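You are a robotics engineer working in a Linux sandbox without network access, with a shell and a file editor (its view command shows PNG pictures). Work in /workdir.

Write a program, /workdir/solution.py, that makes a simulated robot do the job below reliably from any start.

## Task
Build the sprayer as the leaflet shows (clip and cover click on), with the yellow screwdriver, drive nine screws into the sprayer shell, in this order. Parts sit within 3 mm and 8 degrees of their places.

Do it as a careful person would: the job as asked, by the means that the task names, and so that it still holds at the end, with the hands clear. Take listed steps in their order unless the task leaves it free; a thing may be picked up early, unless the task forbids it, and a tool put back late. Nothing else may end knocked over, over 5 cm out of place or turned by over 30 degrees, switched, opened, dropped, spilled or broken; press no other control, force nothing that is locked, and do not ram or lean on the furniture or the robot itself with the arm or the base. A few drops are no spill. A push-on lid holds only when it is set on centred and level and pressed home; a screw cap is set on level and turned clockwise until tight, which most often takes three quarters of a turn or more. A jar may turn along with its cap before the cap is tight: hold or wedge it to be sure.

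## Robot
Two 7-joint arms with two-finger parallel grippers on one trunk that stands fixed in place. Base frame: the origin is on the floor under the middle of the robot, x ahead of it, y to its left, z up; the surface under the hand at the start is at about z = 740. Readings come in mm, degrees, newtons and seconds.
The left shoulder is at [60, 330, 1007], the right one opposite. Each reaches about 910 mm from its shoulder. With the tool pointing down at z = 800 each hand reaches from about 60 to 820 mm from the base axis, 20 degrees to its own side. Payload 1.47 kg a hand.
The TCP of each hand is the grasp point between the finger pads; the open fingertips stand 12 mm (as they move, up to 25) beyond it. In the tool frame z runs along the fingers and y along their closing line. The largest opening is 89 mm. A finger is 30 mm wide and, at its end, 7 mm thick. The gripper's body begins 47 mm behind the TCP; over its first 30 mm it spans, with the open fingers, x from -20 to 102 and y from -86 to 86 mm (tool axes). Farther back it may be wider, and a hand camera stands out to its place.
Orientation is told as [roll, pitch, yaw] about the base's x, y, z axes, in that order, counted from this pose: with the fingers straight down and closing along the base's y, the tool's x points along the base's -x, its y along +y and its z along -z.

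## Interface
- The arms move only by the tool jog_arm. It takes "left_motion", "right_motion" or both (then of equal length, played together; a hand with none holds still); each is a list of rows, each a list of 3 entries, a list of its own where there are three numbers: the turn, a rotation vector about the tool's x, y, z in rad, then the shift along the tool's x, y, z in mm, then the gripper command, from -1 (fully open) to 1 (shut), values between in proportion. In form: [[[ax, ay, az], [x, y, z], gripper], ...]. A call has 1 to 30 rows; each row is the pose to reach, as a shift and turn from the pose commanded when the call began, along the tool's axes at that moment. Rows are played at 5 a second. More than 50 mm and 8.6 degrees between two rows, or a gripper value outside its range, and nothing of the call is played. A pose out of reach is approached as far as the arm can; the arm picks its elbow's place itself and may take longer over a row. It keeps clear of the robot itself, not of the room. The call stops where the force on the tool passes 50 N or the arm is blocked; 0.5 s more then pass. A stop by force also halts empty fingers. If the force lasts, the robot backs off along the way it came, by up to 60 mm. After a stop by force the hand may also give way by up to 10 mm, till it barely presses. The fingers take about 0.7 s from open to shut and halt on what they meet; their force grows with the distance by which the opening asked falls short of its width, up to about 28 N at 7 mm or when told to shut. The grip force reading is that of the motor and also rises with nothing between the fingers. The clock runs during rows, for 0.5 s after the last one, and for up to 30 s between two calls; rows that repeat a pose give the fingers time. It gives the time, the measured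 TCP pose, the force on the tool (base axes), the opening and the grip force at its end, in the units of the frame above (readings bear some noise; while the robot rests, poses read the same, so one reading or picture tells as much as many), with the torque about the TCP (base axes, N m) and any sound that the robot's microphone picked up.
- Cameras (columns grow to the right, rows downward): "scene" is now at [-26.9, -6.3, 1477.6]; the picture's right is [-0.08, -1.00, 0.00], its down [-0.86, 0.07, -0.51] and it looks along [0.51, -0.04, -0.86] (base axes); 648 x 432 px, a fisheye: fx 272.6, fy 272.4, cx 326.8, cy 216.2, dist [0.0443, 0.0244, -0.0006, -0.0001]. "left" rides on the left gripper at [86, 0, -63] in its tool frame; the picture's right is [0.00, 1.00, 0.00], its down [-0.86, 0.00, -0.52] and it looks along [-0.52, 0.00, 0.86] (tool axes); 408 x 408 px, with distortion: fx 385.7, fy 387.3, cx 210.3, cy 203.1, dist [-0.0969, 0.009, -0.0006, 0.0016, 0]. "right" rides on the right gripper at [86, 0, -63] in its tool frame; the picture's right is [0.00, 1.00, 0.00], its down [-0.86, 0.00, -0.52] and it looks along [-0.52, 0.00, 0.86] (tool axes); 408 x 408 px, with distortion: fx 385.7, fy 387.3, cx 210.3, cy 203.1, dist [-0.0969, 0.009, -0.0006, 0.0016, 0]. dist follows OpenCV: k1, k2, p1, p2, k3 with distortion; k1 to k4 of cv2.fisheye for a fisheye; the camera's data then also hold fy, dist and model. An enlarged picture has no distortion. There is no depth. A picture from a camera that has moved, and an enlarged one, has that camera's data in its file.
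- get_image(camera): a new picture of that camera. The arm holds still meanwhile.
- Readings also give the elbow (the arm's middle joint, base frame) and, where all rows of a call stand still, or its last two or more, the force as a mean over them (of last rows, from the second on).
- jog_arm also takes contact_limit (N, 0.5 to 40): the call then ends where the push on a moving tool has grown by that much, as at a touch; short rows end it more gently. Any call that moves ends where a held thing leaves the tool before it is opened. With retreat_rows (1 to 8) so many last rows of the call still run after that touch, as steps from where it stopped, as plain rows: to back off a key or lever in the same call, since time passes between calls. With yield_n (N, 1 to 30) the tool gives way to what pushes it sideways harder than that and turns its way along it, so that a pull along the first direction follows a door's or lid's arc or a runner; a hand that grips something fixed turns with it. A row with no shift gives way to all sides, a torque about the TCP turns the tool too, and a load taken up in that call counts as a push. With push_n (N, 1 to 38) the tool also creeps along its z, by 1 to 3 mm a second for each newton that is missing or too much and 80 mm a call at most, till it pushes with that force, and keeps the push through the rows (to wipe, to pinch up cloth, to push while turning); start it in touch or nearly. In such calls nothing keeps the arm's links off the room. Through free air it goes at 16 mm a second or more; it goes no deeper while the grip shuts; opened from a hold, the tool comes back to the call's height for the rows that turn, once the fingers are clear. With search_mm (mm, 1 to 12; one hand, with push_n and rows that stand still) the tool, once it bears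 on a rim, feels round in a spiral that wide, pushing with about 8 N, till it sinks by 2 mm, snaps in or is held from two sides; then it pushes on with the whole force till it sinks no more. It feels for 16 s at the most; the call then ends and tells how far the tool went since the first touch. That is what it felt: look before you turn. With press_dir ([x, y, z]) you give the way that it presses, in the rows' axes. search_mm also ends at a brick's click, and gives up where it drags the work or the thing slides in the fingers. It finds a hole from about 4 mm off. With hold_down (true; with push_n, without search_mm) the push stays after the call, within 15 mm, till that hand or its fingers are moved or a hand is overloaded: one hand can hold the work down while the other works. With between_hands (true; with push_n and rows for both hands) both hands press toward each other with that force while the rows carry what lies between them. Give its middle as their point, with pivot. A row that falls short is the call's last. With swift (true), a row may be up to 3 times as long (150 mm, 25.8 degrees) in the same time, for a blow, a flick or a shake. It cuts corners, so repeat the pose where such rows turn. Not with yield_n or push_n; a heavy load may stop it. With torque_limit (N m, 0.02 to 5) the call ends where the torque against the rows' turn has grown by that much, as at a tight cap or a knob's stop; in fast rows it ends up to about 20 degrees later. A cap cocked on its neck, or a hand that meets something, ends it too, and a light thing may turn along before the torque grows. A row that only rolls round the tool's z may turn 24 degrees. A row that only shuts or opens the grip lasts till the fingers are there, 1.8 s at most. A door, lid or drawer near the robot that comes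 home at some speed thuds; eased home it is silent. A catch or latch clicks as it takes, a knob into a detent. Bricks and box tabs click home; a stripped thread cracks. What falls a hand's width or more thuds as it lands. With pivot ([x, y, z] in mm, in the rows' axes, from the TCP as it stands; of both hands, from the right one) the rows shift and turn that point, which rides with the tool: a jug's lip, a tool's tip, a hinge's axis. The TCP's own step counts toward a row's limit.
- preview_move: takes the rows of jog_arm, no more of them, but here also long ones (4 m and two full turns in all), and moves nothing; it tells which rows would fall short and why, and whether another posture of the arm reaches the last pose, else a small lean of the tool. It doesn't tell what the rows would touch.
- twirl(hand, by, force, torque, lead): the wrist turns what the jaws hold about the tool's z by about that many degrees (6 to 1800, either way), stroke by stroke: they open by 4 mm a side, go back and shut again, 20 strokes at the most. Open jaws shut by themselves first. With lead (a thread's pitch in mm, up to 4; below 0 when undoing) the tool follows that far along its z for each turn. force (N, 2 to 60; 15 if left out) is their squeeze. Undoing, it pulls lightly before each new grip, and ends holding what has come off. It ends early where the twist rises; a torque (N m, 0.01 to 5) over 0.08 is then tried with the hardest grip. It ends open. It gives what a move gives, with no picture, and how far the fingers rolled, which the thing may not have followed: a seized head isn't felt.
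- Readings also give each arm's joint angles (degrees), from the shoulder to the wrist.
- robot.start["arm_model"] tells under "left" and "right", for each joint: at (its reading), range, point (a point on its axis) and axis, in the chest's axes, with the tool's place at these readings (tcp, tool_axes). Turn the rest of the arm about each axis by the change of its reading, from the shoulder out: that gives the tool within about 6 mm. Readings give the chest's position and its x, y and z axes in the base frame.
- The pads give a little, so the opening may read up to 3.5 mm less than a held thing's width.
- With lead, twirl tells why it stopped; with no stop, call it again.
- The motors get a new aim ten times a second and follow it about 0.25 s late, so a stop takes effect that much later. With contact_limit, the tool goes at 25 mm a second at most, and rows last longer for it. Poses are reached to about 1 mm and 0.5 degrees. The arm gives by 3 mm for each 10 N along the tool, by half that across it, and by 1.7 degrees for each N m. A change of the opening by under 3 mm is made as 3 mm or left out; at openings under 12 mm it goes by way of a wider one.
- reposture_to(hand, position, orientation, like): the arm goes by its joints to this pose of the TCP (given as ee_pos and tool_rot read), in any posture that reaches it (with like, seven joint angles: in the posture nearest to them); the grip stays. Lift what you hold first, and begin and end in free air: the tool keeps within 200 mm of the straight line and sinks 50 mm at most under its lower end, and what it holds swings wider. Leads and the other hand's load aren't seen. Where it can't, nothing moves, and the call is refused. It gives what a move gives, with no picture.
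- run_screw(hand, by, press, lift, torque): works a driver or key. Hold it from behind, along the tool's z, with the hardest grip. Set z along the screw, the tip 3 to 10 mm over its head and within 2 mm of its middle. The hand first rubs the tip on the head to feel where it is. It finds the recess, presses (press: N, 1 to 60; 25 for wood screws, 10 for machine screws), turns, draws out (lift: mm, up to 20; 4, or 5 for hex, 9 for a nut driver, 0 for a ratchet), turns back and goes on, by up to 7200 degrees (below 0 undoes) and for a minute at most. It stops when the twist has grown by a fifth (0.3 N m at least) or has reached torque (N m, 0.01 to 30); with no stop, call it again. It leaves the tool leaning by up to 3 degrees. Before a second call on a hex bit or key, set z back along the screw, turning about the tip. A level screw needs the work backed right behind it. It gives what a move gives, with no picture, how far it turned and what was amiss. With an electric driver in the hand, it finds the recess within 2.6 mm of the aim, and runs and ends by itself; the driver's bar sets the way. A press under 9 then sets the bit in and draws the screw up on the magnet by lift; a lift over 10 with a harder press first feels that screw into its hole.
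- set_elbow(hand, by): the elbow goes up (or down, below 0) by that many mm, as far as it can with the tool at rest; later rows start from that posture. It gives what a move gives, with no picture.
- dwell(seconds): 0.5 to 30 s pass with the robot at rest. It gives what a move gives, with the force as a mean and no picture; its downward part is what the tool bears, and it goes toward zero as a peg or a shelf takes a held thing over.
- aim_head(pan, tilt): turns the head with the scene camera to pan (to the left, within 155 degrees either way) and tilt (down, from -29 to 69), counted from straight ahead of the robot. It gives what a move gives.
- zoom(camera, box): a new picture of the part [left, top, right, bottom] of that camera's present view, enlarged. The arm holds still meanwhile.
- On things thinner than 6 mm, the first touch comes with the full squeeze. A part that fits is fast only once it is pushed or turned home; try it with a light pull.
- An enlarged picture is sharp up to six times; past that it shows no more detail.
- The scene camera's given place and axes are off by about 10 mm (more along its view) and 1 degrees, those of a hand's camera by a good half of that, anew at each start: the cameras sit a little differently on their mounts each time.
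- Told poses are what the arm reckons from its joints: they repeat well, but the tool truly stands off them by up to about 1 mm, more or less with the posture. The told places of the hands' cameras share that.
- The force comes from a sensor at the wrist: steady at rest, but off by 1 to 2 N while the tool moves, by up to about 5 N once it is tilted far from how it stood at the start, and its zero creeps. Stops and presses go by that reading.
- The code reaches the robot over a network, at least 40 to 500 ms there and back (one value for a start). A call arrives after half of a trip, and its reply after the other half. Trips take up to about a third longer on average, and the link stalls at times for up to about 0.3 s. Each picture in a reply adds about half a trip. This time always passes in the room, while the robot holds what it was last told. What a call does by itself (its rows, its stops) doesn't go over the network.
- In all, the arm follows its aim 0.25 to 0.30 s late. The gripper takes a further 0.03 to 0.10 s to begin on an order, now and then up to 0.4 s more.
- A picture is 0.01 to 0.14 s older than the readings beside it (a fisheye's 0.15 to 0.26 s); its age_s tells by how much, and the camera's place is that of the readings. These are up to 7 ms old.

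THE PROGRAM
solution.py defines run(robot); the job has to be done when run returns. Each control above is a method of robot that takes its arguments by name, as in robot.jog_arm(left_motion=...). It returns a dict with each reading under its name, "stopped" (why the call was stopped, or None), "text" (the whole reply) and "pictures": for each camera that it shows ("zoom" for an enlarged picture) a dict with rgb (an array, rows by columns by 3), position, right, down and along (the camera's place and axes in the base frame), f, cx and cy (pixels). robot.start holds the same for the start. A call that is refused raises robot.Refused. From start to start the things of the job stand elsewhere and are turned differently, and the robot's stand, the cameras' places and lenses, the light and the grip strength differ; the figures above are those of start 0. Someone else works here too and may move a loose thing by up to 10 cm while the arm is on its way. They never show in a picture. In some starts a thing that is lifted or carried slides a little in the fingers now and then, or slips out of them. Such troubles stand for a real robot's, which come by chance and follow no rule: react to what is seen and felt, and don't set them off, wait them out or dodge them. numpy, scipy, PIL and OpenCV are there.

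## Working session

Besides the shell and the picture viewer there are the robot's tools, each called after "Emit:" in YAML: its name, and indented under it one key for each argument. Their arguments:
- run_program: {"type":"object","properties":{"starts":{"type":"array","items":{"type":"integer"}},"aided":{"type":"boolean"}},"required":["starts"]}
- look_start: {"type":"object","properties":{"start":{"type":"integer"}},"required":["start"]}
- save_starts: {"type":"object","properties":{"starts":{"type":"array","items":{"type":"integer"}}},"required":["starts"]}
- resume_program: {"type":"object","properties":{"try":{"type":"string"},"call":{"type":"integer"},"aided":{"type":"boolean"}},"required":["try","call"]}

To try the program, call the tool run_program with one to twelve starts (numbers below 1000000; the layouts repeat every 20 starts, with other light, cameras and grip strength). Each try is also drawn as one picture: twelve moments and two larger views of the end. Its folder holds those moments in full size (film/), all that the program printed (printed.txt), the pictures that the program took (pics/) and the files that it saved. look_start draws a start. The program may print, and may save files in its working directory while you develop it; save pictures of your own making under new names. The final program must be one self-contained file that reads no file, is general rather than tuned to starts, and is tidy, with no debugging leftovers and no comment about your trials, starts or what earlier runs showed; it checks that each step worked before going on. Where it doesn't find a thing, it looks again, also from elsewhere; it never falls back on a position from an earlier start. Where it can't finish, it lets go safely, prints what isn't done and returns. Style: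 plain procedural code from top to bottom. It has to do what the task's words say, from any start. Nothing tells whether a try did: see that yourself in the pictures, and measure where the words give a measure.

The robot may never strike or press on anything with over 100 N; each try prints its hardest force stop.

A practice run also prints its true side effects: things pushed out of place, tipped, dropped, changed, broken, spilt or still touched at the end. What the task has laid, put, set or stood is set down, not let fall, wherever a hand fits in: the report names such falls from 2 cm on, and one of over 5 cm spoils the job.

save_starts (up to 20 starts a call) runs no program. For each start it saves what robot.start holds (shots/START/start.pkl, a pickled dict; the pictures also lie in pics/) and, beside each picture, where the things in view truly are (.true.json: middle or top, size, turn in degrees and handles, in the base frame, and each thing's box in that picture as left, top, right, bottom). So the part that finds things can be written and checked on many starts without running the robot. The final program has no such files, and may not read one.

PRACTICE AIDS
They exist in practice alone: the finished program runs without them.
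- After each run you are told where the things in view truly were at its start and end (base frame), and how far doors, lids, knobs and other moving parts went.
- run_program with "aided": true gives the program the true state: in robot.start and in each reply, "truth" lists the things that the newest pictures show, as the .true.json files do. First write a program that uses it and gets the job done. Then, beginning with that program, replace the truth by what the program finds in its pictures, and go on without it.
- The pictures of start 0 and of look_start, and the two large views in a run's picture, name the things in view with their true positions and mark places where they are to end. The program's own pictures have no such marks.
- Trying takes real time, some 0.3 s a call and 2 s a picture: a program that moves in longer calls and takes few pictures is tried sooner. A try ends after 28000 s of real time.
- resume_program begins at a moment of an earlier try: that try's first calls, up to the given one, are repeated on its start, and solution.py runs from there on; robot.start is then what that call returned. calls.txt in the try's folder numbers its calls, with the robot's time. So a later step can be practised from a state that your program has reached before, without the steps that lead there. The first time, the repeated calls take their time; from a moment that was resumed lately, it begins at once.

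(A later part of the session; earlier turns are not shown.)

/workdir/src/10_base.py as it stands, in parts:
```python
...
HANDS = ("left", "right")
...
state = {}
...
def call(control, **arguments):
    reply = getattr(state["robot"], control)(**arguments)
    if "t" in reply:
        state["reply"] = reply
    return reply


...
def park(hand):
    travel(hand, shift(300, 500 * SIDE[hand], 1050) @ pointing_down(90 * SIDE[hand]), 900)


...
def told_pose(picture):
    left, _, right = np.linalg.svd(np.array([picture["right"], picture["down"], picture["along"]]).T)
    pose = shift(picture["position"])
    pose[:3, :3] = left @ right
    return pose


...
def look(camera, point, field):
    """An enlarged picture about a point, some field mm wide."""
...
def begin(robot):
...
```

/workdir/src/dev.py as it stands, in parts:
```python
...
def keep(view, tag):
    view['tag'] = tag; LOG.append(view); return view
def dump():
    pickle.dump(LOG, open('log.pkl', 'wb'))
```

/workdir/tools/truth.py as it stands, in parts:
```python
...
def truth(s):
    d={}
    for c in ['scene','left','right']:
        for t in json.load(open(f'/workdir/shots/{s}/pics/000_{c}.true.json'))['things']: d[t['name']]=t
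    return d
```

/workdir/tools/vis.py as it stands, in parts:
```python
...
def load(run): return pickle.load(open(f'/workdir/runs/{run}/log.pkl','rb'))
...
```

```bash
cd /workdir; ls; ls src tools runs | head -80
```

```text
kin0.py
lib0.py
pics
runs
shots
solution.py
src
start0
tools
runs:
002_start0
003_start0
004_start1
004_start12
004_start14
004_start17
004_start19
004_start2
004_start3
004_start4
004_start7
004_start9
005_start0
006_start0
007_start0
008_start11
008_start17

src:
10_base.py
20_holes.py
dev.py

tools:
geo.py
lib.py
mont.py
truth.py
vis.py
```

```bash
cd /workdir; cat src/10_base.py; cat src/20_holes.py; cat src/dev.py
```

```text
"""Builds the sprayer after its leaflet and drives the nine screws.

Poses are 4 x 4 matrices in the base frame, lengths are in mm and angles in degrees.
"""
import cv2
import numpy as np
from scipy.optimize import least_squares
from scipy.spatial import ConvexHull
from scipy.spatial.transform import Rotation

HANDS = ("left", "right")
SIDE = {"left": 1, "right": -1}
X, Y, Z = np.eye(3)

state = {}


class Trouble(Exception):
    """A step did not work."""


# ---------------------------------------------------------------- poses

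def shift(*xyz):
    pose = np.eye(4)
    pose[:3, 3] = np.ravel(xyz)
    return pose


def turn(axis, degrees=None):
    """A turn about an axis, or by a rotation vector in radians where no angle is given."""
    vector = np.asarray(axis, float)
    if degrees is not None:
        vector = vector / np.linalg.norm(vector) * np.radians(degrees)
    pose = np.eye(4)
    pose[:3, :3] = cv2.Rodrigues(vector)[0]
    return pose


def inverse(pose):
    out = np.eye(4)
    out[:3, :3] = pose[:3, :3].T
    out[:3, 3] = -pose[:3, :3].T @ pose[:3, 3]
    return out


def apply(pose, points):
    return np.asarray(points, float) @ pose[:3, :3].T + pose[:3, 3]


def rotation_vector(pose):
    return Rotation.from_matrix(pose[:3, :3]).as_rotvec()


def nudge(step):
    """The pose of a small step: a rotation vector, then a shift."""
    return shift(step[3:6]) @ turn(step[:3])


def gap(a, b):
    """Distance and angle between two poses."""
    step = inverse(a) @ b
    return np.linalg.norm(step[:3, 3]), np.degrees(np.linalg.norm(rotation_vector(step)))


def heading(vector):
    return np.degrees(np.arctan2(vector[1], vector[0]))


def swing(a, b):
    """The shortest turn that takes direction a to direction b."""
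    axis = np.cross(a, b)
    sine = np.linalg.norm(axis)
    return turn(axis / max(sine, 1e-9) * np.arctan2(sine, np.dot(a, b)))


def raised(pose, by):
    return shift(0, 0, by) @ pose


def pointing_down(yaw, tilt=0.0):
    """A tool orientation; a positive tilt turns the hand's camera towards the vertical."""
    return turn(Z, yaw) @ turn(Y, 180 + tilt)


# ---------------------------------------------------------------- arm kinematics

def forward(hand, joints):
    """Tool places, tool axes and Jacobians for rows of joint angles."""
    model = state["arm_model"][hand]
    axes = np.tile(np.eye(3), (len(joints), 1, 1))
    offset = np.zeros((len(joints), 3))
    lines, points = [], []
    for j in range(7):
        axis = np.array(model["axis"][j]) / np.linalg.norm(model["axis"][j])
        point = np.array(model["point"][j])
        lines.append(axes @ axis)
        points.append(axes @ point + offset)
        cross = np.cross(np.eye(3), axis)
        angle = np.radians(joints[:, j] - model["at"][j])[:, None, None]
        axes = axes @ (np.eye(3) + np.sin(angle) * cross + (1 - np.cos(angle)) * (cross @ cross))
        offset = points[-1] - axes @ point
    tcp = axes @ np.array(model["tcp"]) + offset
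    lines, points = np.stack(lines, 2), np.stack(points, 2)
    jacobian = np.concatenate([np.cross(lines, tcp[:, :, None] - points, axis=1), 200 * lines], 1)
    return tcp + state["chest"], axes @ np.array(model["tool_axes"]).T, jacobian


def converge(hand, poses, joints, rounds):
    """Moves rows of joint angles towards the poses. The last joint is left to turn without end."""
    low, high = np.array(state["arm_model"][hand]["range"]).T + [[6], [-6]]
    low[3], low[6], high[6] = 38, -np.inf, np.inf
    for _ in range(rounds):
        tcp, axes, jacobian = forward(hand, joints)
        twist = Rotation.from_matrix(poses[:, :3, :3] @ axes.transpose(0, 2, 1)).as_rotvec()
        error = np.hstack([poses[:, :3, 3] - tcp, 200 * twist])
        damped = jacobian @ jacobian.transpose(0, 2, 1) + 50 * np.eye(6)
        step = np.degrees(jacobian.transpose(0, 2, 1) @ np.linalg.solve(damped, error[:, :, None]))[:, :, 0]
        step /= np.maximum(1, np.abs(step).max(1, keepdims=True) / 25)
        joints = np.clip(joints + step, low, high)
    return joints, np.linalg.norm(error, axis=1)


def postures(hand, poses):
    """Elbow-up joint angles for each pose, and how easy it is (below 0: out of reach)."""
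    poses = np.array(poses).reshape(-1, 4, 4)
    wrist = poses[:, :3, 3] - 250 * poses[:, :3, 2] - state["arm_model"][hand]["point"][0]
    joints = np.tile([0.0, 25, 0, 95, 0, 60, 0], (len(poses), 1))
    joints[:, 0] = state["arm_model"][hand]["axis"][0][2] * heading(wrist.T)
    _, axes, jacobian = forward(hand, joints)
    across = np.cross(axes[:, :, 1], poses[:, :3, 1])
    joints[:, 6] = np.degrees(np.arctan2((across * jacobian[:, 3:, 6]).sum(1) / 200,
                                         (axes[:, :, 1] * poses[:, :3, 1]).sum(1)))
    joints, error = converge(hand, poses, joints, 14)
    joints[:, 6] = (joints[:, 6] + 180) % 360 - 180
    ease = np.min([(joints[:, 3] - 40) / 25, (165 - joints[:, 3]) / 20, (168 - np.abs(joints[:, 6])) / 20,
                   (joints[:, 5] - 15) / 20, (165 - joints[:, 5]) / 20, (110 - np.abs(joints[:, 4])) / 40,
                   np.ones(len(poses))], axis=0)
    return joints, np.where(error < 1, ease, -9)


# ---------------------------------------------------------------- moving the hands

def call(control, **arguments):
    reply = getattr(state["robot"], control)(**arguments)
    if "t" in reply:
        state["reply"] = reply
    return reply


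def reading(hand, name):
    return np.array(state["reply"][f"{hand}_{name}"], float)


def tool(hand):
    """The measured pose of a hand."""
    roll, pitch, yaw = reading(hand, "tool_rot")
    return shift(reading(hand, "ee_pos")) @ turn(Z, yaw) @ turn(Y, pitch) @ turn(X, roll) @ turn(Y, 180)


def play(hand, poses, **options):
    """Plays the poses as rows and keeps track of the commanded pose. Returns why it stopped, or None."""
    arm = state[hand]
    for first in range(0, len(poses), 20):
        start = arm["aim"]
        steps = [inverse(start) @ pose for pose in poses[first:first + 20]]
        rows = [[rotation_vector(s).tolist(), s[:3, 3].tolist(), arm["grip"]] for s in steps]
        reply = call("jog_arm", **{f"{hand}_motion": rows}, **options)
        arm["aim"] = start @ steps[-1]
        if reply["stopped"]:
            way = [start] + list(poses[first:first + 20])
            arm["aim"] = nearest_on_way(way, tool(hand))
            return reply["stopped"]
        distance, angle = gap(arm["aim"], tool(hand))
        if not options and (distance > 6 or angle > 3):
            arm["aim"] = tool(hand)
            return "fell short"
    return None


def nearest_on_way(way, pose):
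    fine = [p for a, b in zip(way, way[1:]) for p in between(a, b, 0.25, 0.25)]
    return min(fine, key=lambda p: np.linalg.norm(p[:3, 3] - pose[:3, 3]) + np.abs(p - pose)[:3, :3].sum() * 20)


def between(a, b, step=45.0, angle=8.0, extra_twist=0.0):
    """Poses on the straight way from a to b, ending with b."""
    lean = swing(a[:3, 2], b[:3, 2])
    twist = heading((inverse(lean @ a) @ b)[:3, 0]) + extra_twist
    lean, way = rotation_vector(lean), b[:3, 3] - a[:3, 3]
    degrees = np.hypot(np.degrees(np.linalg.norm(lean)), twist)
    count = int(np.ceil(max(np.linalg.norm(way) / step, degrees / angle, 1)))
    poses = []
    for part in np.arange(1, count + 1) / count:
        pose = turn(lean * part) @ a @ turn(Z, twist * part)
        pose[:3, 3] = a[:3, 3] + way * part
        poses.append(pose)
    return poses


def move(hand, *poses, step=45.0, **options):
    """Straight moves through the poses."""
    way = [state[hand]["aim"], *poses]
    return play(hand, [p for a, b in zip(way, way[1:]) for p in between(a, b, step)], **options)


def set_opening(hand, width):
    """Opens or shuts the fingers and returns the opening that they reach."""
    state[hand]["grip"] = float(np.clip(1 - width / 44.4, -1, 1))
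    play(hand, [state[hand]["aim"]])
    return float(reading(hand, "gripper_width"))


def follow(hand, poses):
    """The joint angles that the arm would end with after the poses, or None where it would get stuck."""
    joints = reading(hand, "joint angles")[None]
    for pose in poses:
        joints, error = converge(hand, pose[None], joints, 3)
        if error[0] > 8 or abs(joints[0, 6]) > 178:
            return None
    return joints[0]


def travel(hand, goal, height):
    """Takes the hand to the goal, crossing with its TCP at the given height or above."""
    start = state[hand]["aim"]
    if gap(start, goal)[0] < 0.2 and gap(start, goal)[1] < 0.2:
        return
    up, over = (raised(p, max(0, height - p[2, 3])) for p in (start, goal))
    wanted = postures(hand, goal)[0][0]
    for extra in (0, 360, -360):
        way = between(start, up) + between(up, over, extra_twist=extra) + between(over, goal)
        end = follow(hand, way)
        if end is not None and abs(end[6] - wanted[6]) < 120:
            stop = play(hand, way)
            if stop is None:
                return
            if stop != "fell short":
                raise Trouble(f"the {hand} hand met something on its way")
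            break
    reposture(hand, goal, height + 60)


def reposture(hand, goal, height):
    """Goes to the goal by the joints, high above the bench, and ends with the elbow up."""
    start = state[hand]["aim"]
    up, over = (raised(p, max(0, height - p[2, 3])) for p in (start, goal))
    move(hand, up)
    angles = Rotation.from_matrix((over @ turn(Y, 180))[:3, :3]).as_euler("xyz", degrees=True)
    try:
        call("reposture_to", hand=hand, position=over[:3, 3].tolist(), orientation=angles.tolist(),
             like=postures(hand, over)[0][0].tolist())
    except state["robot"].Refused as refusal:
        raise Trouble(f"the {hand} arm cannot get there") from refusal
    state[hand]["aim"] = over if gap(over, tool(hand))[0] < 3 else tool(hand)
    if move(hand, goal):
        raise Trouble(f"the {hand} arm cannot get there")


def park(hand):
    travel(hand, shift(300, 500 * SIDE[hand], 1050) @ pointing_down(90 * SIDE[hand]), 900)


# ---------------------------------------------------------------- cameras

def told_pose(picture):
    left, _, right = np.linalg.svd(np.array([picture["right"], picture["down"], picture["along"]]).T)
    pose = shift(picture["position"])
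    pose[:3, :3] = left @ right
    return pose


def camera_pose(camera):
    if camera == "scene":
        return state["scene"]["told"] @ state["scene"]["error"]
    return tool(camera) @ state[camera]["mount"] @ state[camera]["error"]


def pixel_in_frame(camera, point):
    """Where a point lies in a camera's plain picture, and the pixels per mm there."""
    lens = state[camera]["lens"]
    local = apply(inverse(camera_pose(camera)), point)
    radius = np.hypot(*local[:2]) / max(local[2], 1e-6)
    if lens["model"] == "fisheye":
        angle = np.arctan(radius)
        bent = angle * (1 + lens["dist"][0] * angle ** 2 + lens["dist"][1] * angle ** 4)
    else:
        bent = radius * (1 + lens["dist"][0] * min(radius, 1) ** 2)
    pixel = [lens["cx"], lens["cy"]] + lens["f"] * bent * local[:2] / max(np.hypot(*local[:2]), 1e-6)
    return pixel, lens["f"] / np.linalg.norm(local)


def look(camera, point, field):
    """An enlarged picture about a point, some field mm wide."""
    pixel, scale = pixel_in_frame(camera, point)
    size = np.array(state[camera]["lens"]["rgb"].shape[1::-1])
    half = min(scale * field, size[1]) / 2
    middle = np.clip(pixel, half, size - half)
    picture = call("zoom", camera=camera, box=[*(middle - half).tolist(), *(middle + half).tolist()])["pictures"]["zoom"]
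    told = told_pose(picture)
    return {"camera": camera, "rgb": np.asarray(picture["rgb"]), "told": told, "pose": told @ state[camera]["error"],
            "f": picture["f"], "middle": np.array([picture["cx"], picture["cy"]]),
            "hands": {h: (tool(h), float(reading(h, "gripper_width"))) for h in HANDS}}


def project(view, points):
    local = apply(inverse(view["pose"]), points)
    return view["middle"] + view["f"] * local[..., :2] / local[..., 2:]


def on_level(view, pixels, height):
    """The points at a given height that are seen at the pixels."""
    flat = (np.asarray(pixels, float) - view["middle"]) / view["f"]
    rays = np.concatenate([flat, np.ones_like(flat[..., :1])], -1) @ view["pose"][:3, :3].T
    eye = view["pose"][:3, 3]
    return eye + rays * (height - eye[2]) / rays[..., 2:]


def scale_at(view, point):
    return view["f"] / apply(inverse(view["pose"]), point)[2]


def viewpoint(hand, point, distance, yaw, tilt):
    """The tool pose that puts the point in the middle of the hand's picture."""
    return shift(point) @ pointing_down(yaw, tilt) @ shift(
        -apply(state[hand]["mount"], [0, 0, distance]))


def begin(robot):
    start = robot.start
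    state.update(robot=robot, reply=start, arm_model=start["arm_model"], chest=np.array(start["chest position"]))
    state["scene"] = {"lens": start["pictures"]["scene"], "told": told_pose(start["pictures"]["scene"]),
                      "error": np.eye(4)}
    for hand in HANDS:
        picture = start["pictures"][hand]
        state[hand] = {"lens": picture, "mount": inverse(tool(hand)) @ told_pose(picture), "error": np.eye(4),
                       "aim": tool(hand), "grip": -1.0}


def grey(view):
    return cv2.cvtColor(view["rgb"], cv2.COLOR_RGB2GRAY).astype(np.float32)


def find_holes(view, height, radius, rim, least=0.8):
    """Pixels of dark round holes in a light rim that lie level at about the given height."""
    centre = on_level(view, np.array(view["rgb"].shape[1::-1]) / 2, height)
    to_pixels = (project(view, centre + np.eye(3)[:2]) - project(view, centre)).T
    reach = int(rim * scale_at(view, centre)) + 2
    rows, columns = np.mgrid[-reach:reach + 1, -reach:reach + 1]
    out = np.linalg.norm(np.stack([columns, rows], -1) @ np.linalg.inv(to_pixels).T, axis=-1)
    pattern = np.clip((out - radius) * scale_at(view, centre) + 0.5, 0, 1).astype(np.float32)
    image = grey(view)
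    match = cv2.matchTemplate(image, pattern, cv2.TM_CCOEFF_NORMED, mask=(out < rim).astype(np.float32))
    match[~(np.abs(match) < 1.01)] = 0
    pixels = []
    while match.max() > least:
        row, column = np.unravel_index(match.argmax(), match.shape)
        cv2.circle(match, (int(column), int(row)), reach, 0, -1)
        patch = image[row:row + 2 * reach + 1, column:column + 2 * reach + 1]
        light, dark = np.median(patch[(out > (radius + rim) / 2) & (out < rim)]), patch[out < 0.7 * radius].mean()
        if dark < 0.75 * light:
            weight = np.clip((0.8 * light + 0.2 * dark - patch) / (0.4 * (light - dark)), 0, 1) * (out < 0.85 * rim)
            pixels.append(reach + np.array([column, row]) + [np.average(a, weights=weight) for a in (columns, rows)])
    return np.array(pixels).reshape(-1, 2)


import pickle, time
LOG = []
OUT = open('out.txt', 'w', buffering=1)
def say(*a):
    print(*[np.round(x, 2).tolist() if isinstance(x, (np.ndarray, float)) else x for x in a], file=OUT)
def keep(view, tag):
    view['tag'] = tag; LOG.append(view); return view
def dump():
    pickle.dump(LOG, open('log.pkl', 'wb'))
```

```bash
cd /workdir; cat tools/lib.py tools/vis.py tools/truth.py; cat tools/mont.py; cat tools/geo.py | head -60
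```

```text
import sys,glob,pickle
sys.path.insert(0,'/workdir/tools')
from vis import *
for _f in sorted(glob.glob('/workdir/src/[0-9]*.py')): exec(compile(open(_f).read(),_f,'exec'))
np.set_printoptions(precision=2,suppress=True,linewidth=170)
import numpy as np, cv2, pickle
def load(run): return pickle.load(open(f'/workdir/runs/{run}/log.pkl','rb'))
def mont(ims, cols, path='/tmp/m.png', sc=1, labels=None):
    ims=[cv2.resize(i,None,fx=sc,fy=sc,interpolation=cv2.INTER_CUBIC if sc>1 else cv2.INTER_AREA) if sc!=1 else i.copy() for i in ims]
    h=max(i.shape[0] for i in ims); w=max(i.shape[1] for i in ims)
    rows=(len(ims)+cols-1)//cols
    M=np.zeros((rows*h,cols*w,3),np.uint8)
    for k,i in enumerate(ims):
        i=np.ascontiguousarray(i)
        if i.ndim==2: i=cv2.cvtColor(i,cv2.COLOR_GRAY2RGB)
        if labels: cv2.putText(i,str(labels[k]),(4,14),0,0.45,(255,255,0),1,cv2.LINE_AA)
        M[(k//cols)*h:(k//cols)*h+i.shape[0],(k%cols)*w:(k%cols)*w+i.shape[1]]=i
    cv2.imwrite(path,M[:,:,::-1])
import json
def truth(s):
    d={}
    for c in ['scene','left','right']:
        for t in json.load(open(f'/workdir/shots/{s}/pics/000_{c}.true.json'))['things']: d[t['name']]=t
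    return d
import sys
from PIL import Image
out=sys.argv[1]; cols=int(sys.argv[2]); sc=float(sys.argv[3]); fs=sys.argv[4:]
ims=[Image.open(f).convert('RGB') for f in fs]
ims=[i.resize((int(i.width*sc),int(i.height*sc)),Image.LANCZOS) for i in ims]
w=max(i.width for i in ims);h=max(i.height for i in ims)
rows=(len(ims)+cols-1)//cols
M=Image.new('RGB',(w*cols,h*rows))
for k,i in enumerate(ims): M.paste(i,((k%cols)*w,(k//cols)*h))
M.save(out)
import numpy as np, cv2
from scipy.spatial.transform import Rotation as Rot
from scipy.optimize import least_squares
def campose(p, d=None):
    R=np.array([p['right'],p['down'],p['along']],float).T
    u,_,v=np.linalg.svd(R); R=u@v
    c=np.array(p['position'],float)
    if d is not None:
        c=c+R@d[3:6]; R=R@Rot.from_rotvec(d[:3]).as_matrix()
    return c,R
def proj(p,X,d=None):
    c,R=campose(p,d); q=(np.atleast_2d(X)-c)@R
    return np.stack([p['cx']+p['f']*q[:,0]/q[:,2],p['cy']+p['f']*q[:,1]/q[:,2]],1)
def ray(p,uv,d=None):
    c,R=campose(p,d); uv=np.atleast_2d(uv)
    r=np.stack([(uv[:,0]-p['cx'])/p['f'],(uv[:,1]-p['cy'])/p['f'],np.ones(len(uv))],1)@R.T
    return c,r
def back(p,uv,z,d=None):
    c,r=ray(p,uv,d); return c+r*((z-c[2])/r[:,2])[:,None]
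def holes(p,z=785):
    g=cv2.cvtColor(p['rgb'],cv2.COLOR_RGB2GRAY).astype(np.float32)
    c,R=campose(p); X=back(p,[[204,204]],z)[0]; s=p['f']/((X-c)@R[:,2])
    k=int(3*s)+1; y,x=np.mgrid[-k:k+1,-k:k+1]; rr=np.hypot(x,y)/s
    T=np.clip((rr-0.9)*s+0.5,0,1).astype(np.float32); m=(rr<2.1).astype(np.float32)
    N=cv2.matchTemplate(g,T,cv2.TM_CCOEFF_NORMED,mask=m); N[~np.isfinite(N)]=0
    out=[]
    while True:
        _,v,_,(a,b)=cv2.minMaxLoc(N)
        if v<0.8: break
        cv2.circle(N,(a,b),k,0,-1)
        P=g[b:b+2*k+1,a:a+2*k+1]; ring=np.median(P[(rr>1.4)&(rr<2.0)]); lo=P[rr<0.7].mean()
        if lo>0.7*ring: continue
        w=np.clip((ring*0.9-P)/(0.9*ring-lo*1.3),0,1)*(rr<1.7)
        out.append((a+k+(w*x).sum()/w.sum(),b+k+(w*y).sum()/w.sum()))
    return np.array(out).reshape(-1,2)
```

View /workdir/start0/pics/000_scene.png

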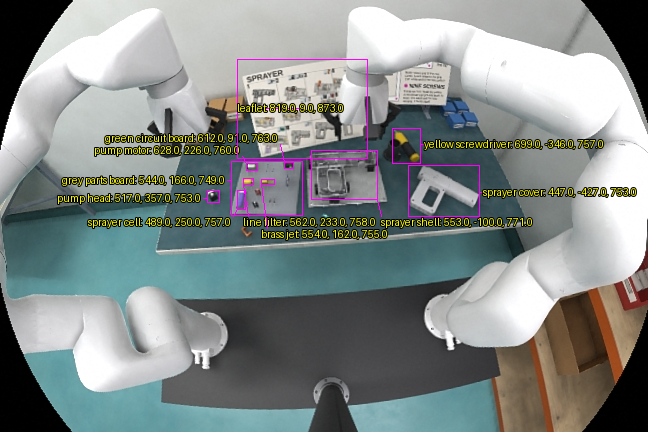

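```bash
cd /workdir; python3 -c "
import json
d=json.load(open('shots/0/pics/000_scene.true.json'))
for t in d['things']: print(t)
"; ls runs/004_start2/pics runs/005_start0 runs/006_start0 pics
```

```text
{'name': 'pump motor', 'centre': [628.0, 226.0, 760.0], 'size': [24.0, 24.0, 31.0], 'yaw': -107.0, 'tilt': 90, 'foot_top_z': [748.0, 772.0], 'box': [246, 163, 257, 170]}
{'name': 'pump head', 'centre': [517.0, 357.0, 753.0], 'size': [28.0, 26.0, 26.0], 'yaw': 29.0, 'tilt': 0, 'foot_top_z': [740.0, 766.0], 'box': [207, 190, 219, 202]}
{'name': 'green circuit board', 'centre': [612.0, 91.0, 763.0], 'size': [34.0, 6.0, 30.0], 'yaw': -96.0, 'tilt': 0, 'foot_top_z': [748.0, 778.0], 'box': [284, 162, 293, 168]}
{'name': 'line filter', 'centre': [562.0, 233.0, 758.0], 'size': [20.0, 20.0, 30.0], 'yaw': -107.0, 'tilt': 90, 'foot_top_z': [748.0, 768.0], 'box': [243, 178, 253, 184]}
{'name': 'brass jet', 'centre': [554.0, 162.0, 755.0], 'size': [14.0, 14.0, 44.0], 'yaw': 85.0, 'tilt': 90, 'foot_top_z': [748.0, 762.0], 'box': [261, 179, 274, 184]}
{'name': 'blue lamp board', 'centre': [547.0, 94.0, 761.0], 'size': [2.0, 32.0, 26.0], 'yaw': -96.0, 'tilt': 0, 'foot_top_z': [748.0, 774.0]}
{'name': 'red contact', 'centre': [509.0, 192.0, 762.0], 'size': [16.0, 5.0, 28.0], 'yaw': -96.0, 'tilt': 0, 'foot_top_z': [748.0, 776.0]}
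{'name': 'black contact', 'centre': [459.0, 197.0, 762.0], 'size': [16.0, 5.0, 28.0], 'yaw': -96.0, 'tilt': 0, 'foot_top_z': [748.0, 776.0]}
{'name': 'sprayer cell', 'centre': [489.0, 250.0, 757.0], 'size': [18.0, 18.0, 65.0], 'yaw': -96.0, 'tilt': 90, 'foot_top_z': [748.0, 766.0], 'box': [237, 190, 245, 209]}
{'name': 'teal micro switch', 'centre': [400.0, -25.0, 750.0], 'size': [20.0, 6.0, 21.0], 'yaw': 58.0, 'tilt': 0, 'foot_top_z': [740.0, 761.0]}
{'name': 'orange motor clip', 'centre': [373.0, 224.0, 746.0], 'size': [12.0, 32.0, 17.0], 'yaw': 131.0, 'tilt': 90, 'foot_top_z': [740.0, 752.0]}
{'name': 'sprayer cover', 'centre': [447.0, -427.0, 753.0], 'size': [222.0, 185.0, 27.0], 'yaw': -128.0, 'tilt': 0, 'foot_top_z': [740.0, 767.0], 'box': [408, 165, 479, 216]}
{'name': 'yellow screwdriver', 'centre': [699.0, -346.0, 757.0], 'size': [34.0, 34.0, 182.0], 'yaw': -75.0, 'tilt': 90, 'foot_top_z': [740.0, 774.0], 'box': [392, 128, 420, 163]}
{'name': 'sprayer shell', 'centre': [553.0, -100.0, 771.0], 'size': [222.0, 185.0, 41.0], 'yaw': -90.0, 'tilt': 0, 'foot_top_z': [751.0, 792.0], 'box': [311, 150, 377, 199]}
{'name': 'grey parts board', 'centre': [544.0, 166.0, 749.0], 'size': [220.0, 225.0, 18.0], 'yaw': -96.0, 'tilt': 0, 'foot_top_z': [740.0, 758.0], 'box': [231, 161, 302, 215]}
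{'name': 'leaflet', 'centre': [819.0, 9.0, 873.0], 'size': [420.0, 193.0, 265.0], 'yaw': -79.0, 'tilt': 0, 'foot_top_z': [740.0, 1005.0], 'box': [237, 59, 367, 158]}
pics:

runs/004_start2/pics:
000_left.json
000_left.png
000_right.json
000_right.png
000_scene.json
000_scene.png
005_scene.json
005_scene.png
006_zoom.json
006_zoom.png
007_zoom.json
007_zoom.png
008_zoom.json
008_zoom.png

runs/005_start0:
calls.txt
film
film.png
log.pkl
pics
printed.txt
solution.py

runs/006_start0:
calls.txt
film
film.png
log.pkl
out.txt
pics
printed.txt
solution.py
```

```bash
cd /workdir; cat > /tmp/a.py <<'E'
exec(open('/workdir/tools/lib.py').read())
for r in ['005_start0','006_start0','008_start17','008_start11']:
    L=load(r); print(r,len(L)); print([l.get('tag') for l in L])
L=load('005_start0'); print(L[0].keys())
E
python3 /tmp/a.py; cat runs/005_start0/solution.py | tail -40
```

```text
005_start0 39
['w0_31', 's0_31', 's0_31', 's0_31', 's0_31', 's0_31', 's0_31', 's0_31', 's0_31', 'w0_0', 's0_0', 's0_0', 's0_0', 's0_0', 's0_0', 's0_0', 's0_0', 's0_0', 'w-45_10', 'w-90_0', 's-90_0', 's-90_0', 's-90_0', 's-90_0', 's-90_0', 's-90_0', 's-90_0', 's-90_0', 'w-135_20', 'w-180_10', 's-180_10', 's-180_10', 's-180_10', 's-180_10', 's-180_10', 's-180_10', 's-180_10', 's-180_10', 'w30_0']
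006_start0 82
['s0_25', 's0_25', 's0_25', 's0_25', 's-45_-15', 's-45_-15', 's-45_-15', 's-45_-15', 's-90_0', 's-90_0', 's-90_0', 's-90_0', 's-135_20', 's-135_20', 's-135_20', 's-135_20', 'p motor -180_-10', 'p green -180_-10', 'p filter -180_-10', 'p jet -180_-10', 'p blue -180_-10', 'p red -180_-10', 'p black -180_-10', 'p cell -180_-10', 'p e1 -180_-10', 'p e2 -180_-10', 'p head -180_-10', 'p clip -180_-10', 'p switch -180_-10', 'p motor -90_-10', 'p green -90_-10', 'p filter -90_-10', 'p jet -90_-10', 'p blue -90_-10', 'p red -90_-10', 'p black -90_-10', 'p cell -90_-10', 'p e1 -90_-10', 'p e2 -90_-10', 'p head -90_-10', 'p clip -90_-10', 'p switch -90_-10', 'p motor 0_25', 'p green 0_25', 'p filter 0_25', 'p jet 0_25', 'p blue 0_25', 'p red 0_25', 'p black 0_25', 'p cell 0_25', 'p e1 0_25', 'p e2 0_25', 'p head 0_25', 'p clip 0_25', 'p switch 0_25', 'p motor 0_-15', 'p green 0_-15', 'p filter 0_-15', 'p jet 0_-15', 'p blue 0_-15', 'p red 0_-15', 'p black 0_-15', 'p cell 0_-15', 'p e1 0_-15', 'p e2 0_-15', 'p head 0_-15', 'p clip 0_-15', 'p switch 0_-15', 'f-1', 'g-1', 'f-0.6', 'g-0.6', 'f-0.2', 'g-0.2', 'f0.2', 'g0.2', 'f0.5', 'g0.5', 'f0.8', 'g0.8', 'f1', 'g1']
008_start17 84
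['s left 20_25', 's left 20_25', 's left 20_25', 's left 20_25', 's left 90_-10', 's left 90_-10', 's left 90_-10', 's left 90_-10', 's left 90_25', 's left 90_25', 's left 90_25', 's left 90_25', 's left 135_0', 's left 135_0', 's left 135_0', 's left 135_0', 's left 180_25', 's left 180_25', 's left 180_25', 's left 180_25', 's left 240_10', 's left 240_10', 's left 240_10', 's left 240_10', 's left 45_-15', 's left 45_-15', 's left 45_-15', 's left 45_-15', 'f left 0', 'f left 14', 'f left 26', 'f left 40', 'f left 60', 'F left', 'o left 0', 'O left 0', 'S left 0', 'o left 90', 'O left 90', 'S left 90', 's right 20_25', 's right 20_25', 's right 20_25', 's right 20_25', 's right 90_-10', 's right 90_-10', 's right 90_-10', 's right 90_-10', 's right 90_25', 's right 90_25', 's right 90_25', 's right 90_25', 's right 135_0', 's right 135_0', 's right 135_0', 's right 135_0', 's right 180_25', 's right 180_25', 's right 180_25', 's right 180_25', 's right 180_-15', 's right 180_-15', 's right 180_-15', 's right 180_-15', 's right 240_10', 's right 240_10', 's right 240_10', 's right 240_10', 's right 45_-15', 's right 45_-15', 's right 45_-15', 's right 45_-15', 'f right 0', 'f right 14', 'f right 26', 'f right 40', 'f right 60', 'F right', 'o right 0', 'O right 0', 'S right 0', 'o right 90', 'O right 90', 'S right 90']
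008_start11 68
['s left 90_25', 's left 90_25', 's left 90_25', 's left 90_25', 's left 180_25', 's left 180_25', 's left 180_25', 's left 180_25', 's left 240_10', 's left 240_10', 's left 240_10', 's left 240_10', 's left 45_-15', 's left 45_-15', 's left 45_-15', 's left 45_-15', 'f left 0', 'f left 14', 'f left 26', 'f left 40', 'f left 60', 'F left', 'o left 0', 'O left 0', 'S left 0', 'o left 90', 'O left 90', 'S left 90', 's right 20_25', 's right 20_25', 's right 20_25', 's right 20_25', 's right 90_-10', 's right 90_-10', 's right 90_-10', 's right 90_-10', 's right 90_25', 's right 90_25', 's right 90_25', 's right 90_25', 's right 135_0', 's right 135_0', 's right 135_0', 's right 135_0', 's right 180_25', 's right 180_25', 's right 180_25', 's right 180_25', 's right 240_10', 's right 240_10', 's right 240_10', 's right 240_10', 's right 45_-15', 's right 45_-15', 's right 45_-15', 's right 45_-15', 'f right 0', 'f right 14', 'f right 26', 'f right 40', 'f right 60', 'F right', 'o right 0', 'O right 0', 'S right 0', 'o right 90', 'O right 90', 'S right 90']
dict_keys(['tag', 'cam', 'pic', 'state'])
        rows = [[list(rv * k / n), list(d * k / n), g] for k in range(1, min(n, 30) + 1)]
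        r = note(robot.jog_arm(**{hand + '_motion': rows}, **kw))
        if n <= 30 or r['stopped']: break
    return r
def save(name, rgb):
    cv2.imwrite(name + '.png', np.ascontiguousarray(rgb[:, :, ::-1]))
def down(yaw, tilt=0.0):
    return Rot.from_euler('z', yaw, degrees=True).as_matrix() @ Rot.from_euler('y', tilt, degrees=True).as_matrix() @ R0
CAM_P = np.array([86.0, 0, -63]); CAM_R = np.array([[0, 1, 0], [-0.8565, 0, -0.516], [-0.516, 0, 0.8565]]).T
def view(robot, hand, target, dist, yaw, tilt=0.0):
    R = down(yaw, tilt)
    c = np.array(target, float) - dist * (R @ CAM_R[:, 2])
    return move(robot, hand, c - R @ CAM_P, R)
def zoom_at(robot, hand, target, field):
    p, R = pose(hand)
    q = (R @ CAM_R).T @ (np.array(target, float) - p - R @ CAM_P)
    pic = robot.start['pictures'][hand]
    u = pic['cx'] + pic['f'] * q[0] / q[2]; v = pic['cy'] + pic['f'] * q[1] / q[2]
    h = min(204, pic['f'] * field / 2 / q[2])
    u = np.clip(u, h, 408 - h); v = np.clip(v, h, 408 - h)
    return robot.zoom(camera=hand, box=[float(u - h), float(v - h), float(u + h), float(v + h)])
import pickle
LOG = []
def keep(r, tag):
    for c, p in r['pictures'].items():
        LOG.append(dict(tag=tag, cam=c, pic=p, state={k: v for k, v in S['r'].items() if k not in ('pictures', 'text')}))
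def dump():
    pickle.dump(LOG, open('log.pkl', 'wb'))
def run(robot):
    note(robot.start)
    move(robot, 'left', [350, 450, 1100], R0)
    c = [560, -100, 775]
    for yaw, tilt in [(0, 31), (0, 0), (-45, 10), (-90, 0), (-135, 20), (-180, 10), (30, 0)]:
        r = view(robot, 'right', c, 330, yaw, tilt)
        print(yaw, tilt, r['stopped'], r['right_ee_pos'], r['right_tool_rot'], r['right_joint angles'])
        keep(zoom_at(robot, 'right', c, 1000), f'w{yaw}_{tilt}')
        if yaw in (0, -90, -180):
          for x, y in [(618, -25), (618, -75), (618, -125), (618, -175), (565, -25), (565, -75), (495, -25), (495, -75)]:
            keep(zoom_at(robot, 'right', [x, y, 770], 80), f's{yaw}_{tilt}')
    dump()
```

View /workdir/runs/004_start2/pics/006_zoom.png

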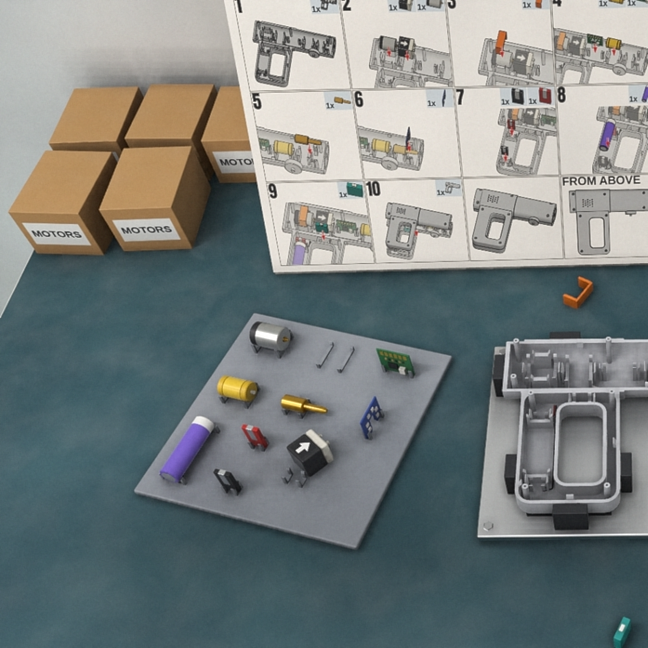

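```bash
cd /workdir; cat > /tmp/a.py <<'E'
exec(open('/workdir/tools/lib.py').read())
from truth import truth
P={}
for s in range(20):
    t=truth(s)
    for k,v in t.items(): P.setdefault(k,[]).append(v['centre'])
for k,v in P.items():
    v=np.array(v); print(k,len(v),v.min(0),v.max(0))
E
python3 /tmp/a.py
cat > /tmp/main.py <<'E'
def run(robot):
    begin(robot)
    for h in HANDS: park(h)
    call("aim_head", pan=0, tilt=55)
    p = call("get_image", camera="scene")["pictures"]["scene"]
    state["scene"].update(lens=p, told=told_pose(p))
    for x in (470, 800):
        for y in (-560, -280, 0, 280, 560):
            keep(look("scene", np.array([x, y, 750.]), 380), f"survey {x} {y}")
    dump()
E
cat src/10_base.py src/20_holes.py src/dev.py /tmp/main.py > solution.py; df -h /workdir | tail -1
```

```text
pump motor 20 [453. 175. 760.] [660. 350. 760.]
pump head 20 [ 276. -142.  753.] [780. 357. 759.]
green circuit board 20 [469.  43. 763.] [687. 220. 763.]
line filter 20 [389. 181. 758.] [595. 369. 758.]
brass jet 20 [407. 110. 755.] [610. 301. 755.]
blue lamp board 16 [416.  41. 761.] [625. 234. 761.]
red contact 16 [356. 144. 762.] [558. 338. 762.]
black contact 15 [351. 133. 762.] [509. 352. 762.]
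sprayer cell 20 [315. 191. 757.] [520. 399. 757.]
teal micro switch 16 [ 303. -132.  743.] [709. 366. 756.]
orange motor clip 19 [ 339. -248.  746.] [805. 432. 750.]
sprayer cover 20 [ 378. -555.  753.] [ 607. -255.  753.]
yellow screwdriver 20 [ 369. -373.  757.] [727.  18. 763.]
sprayer shell 20 [ 419. -200.  771.] [653.   0. 771.]
grey parts board 20 [396. 113. 749.] [599. 307. 749.]
leaflet 9 [736. -42. 873.] [862. 164. 873.]
motor stock box 3 [758. 450. 770.] [808. 550. 770.]
/dev/vda        252G  1.7G   80G   3% /
```

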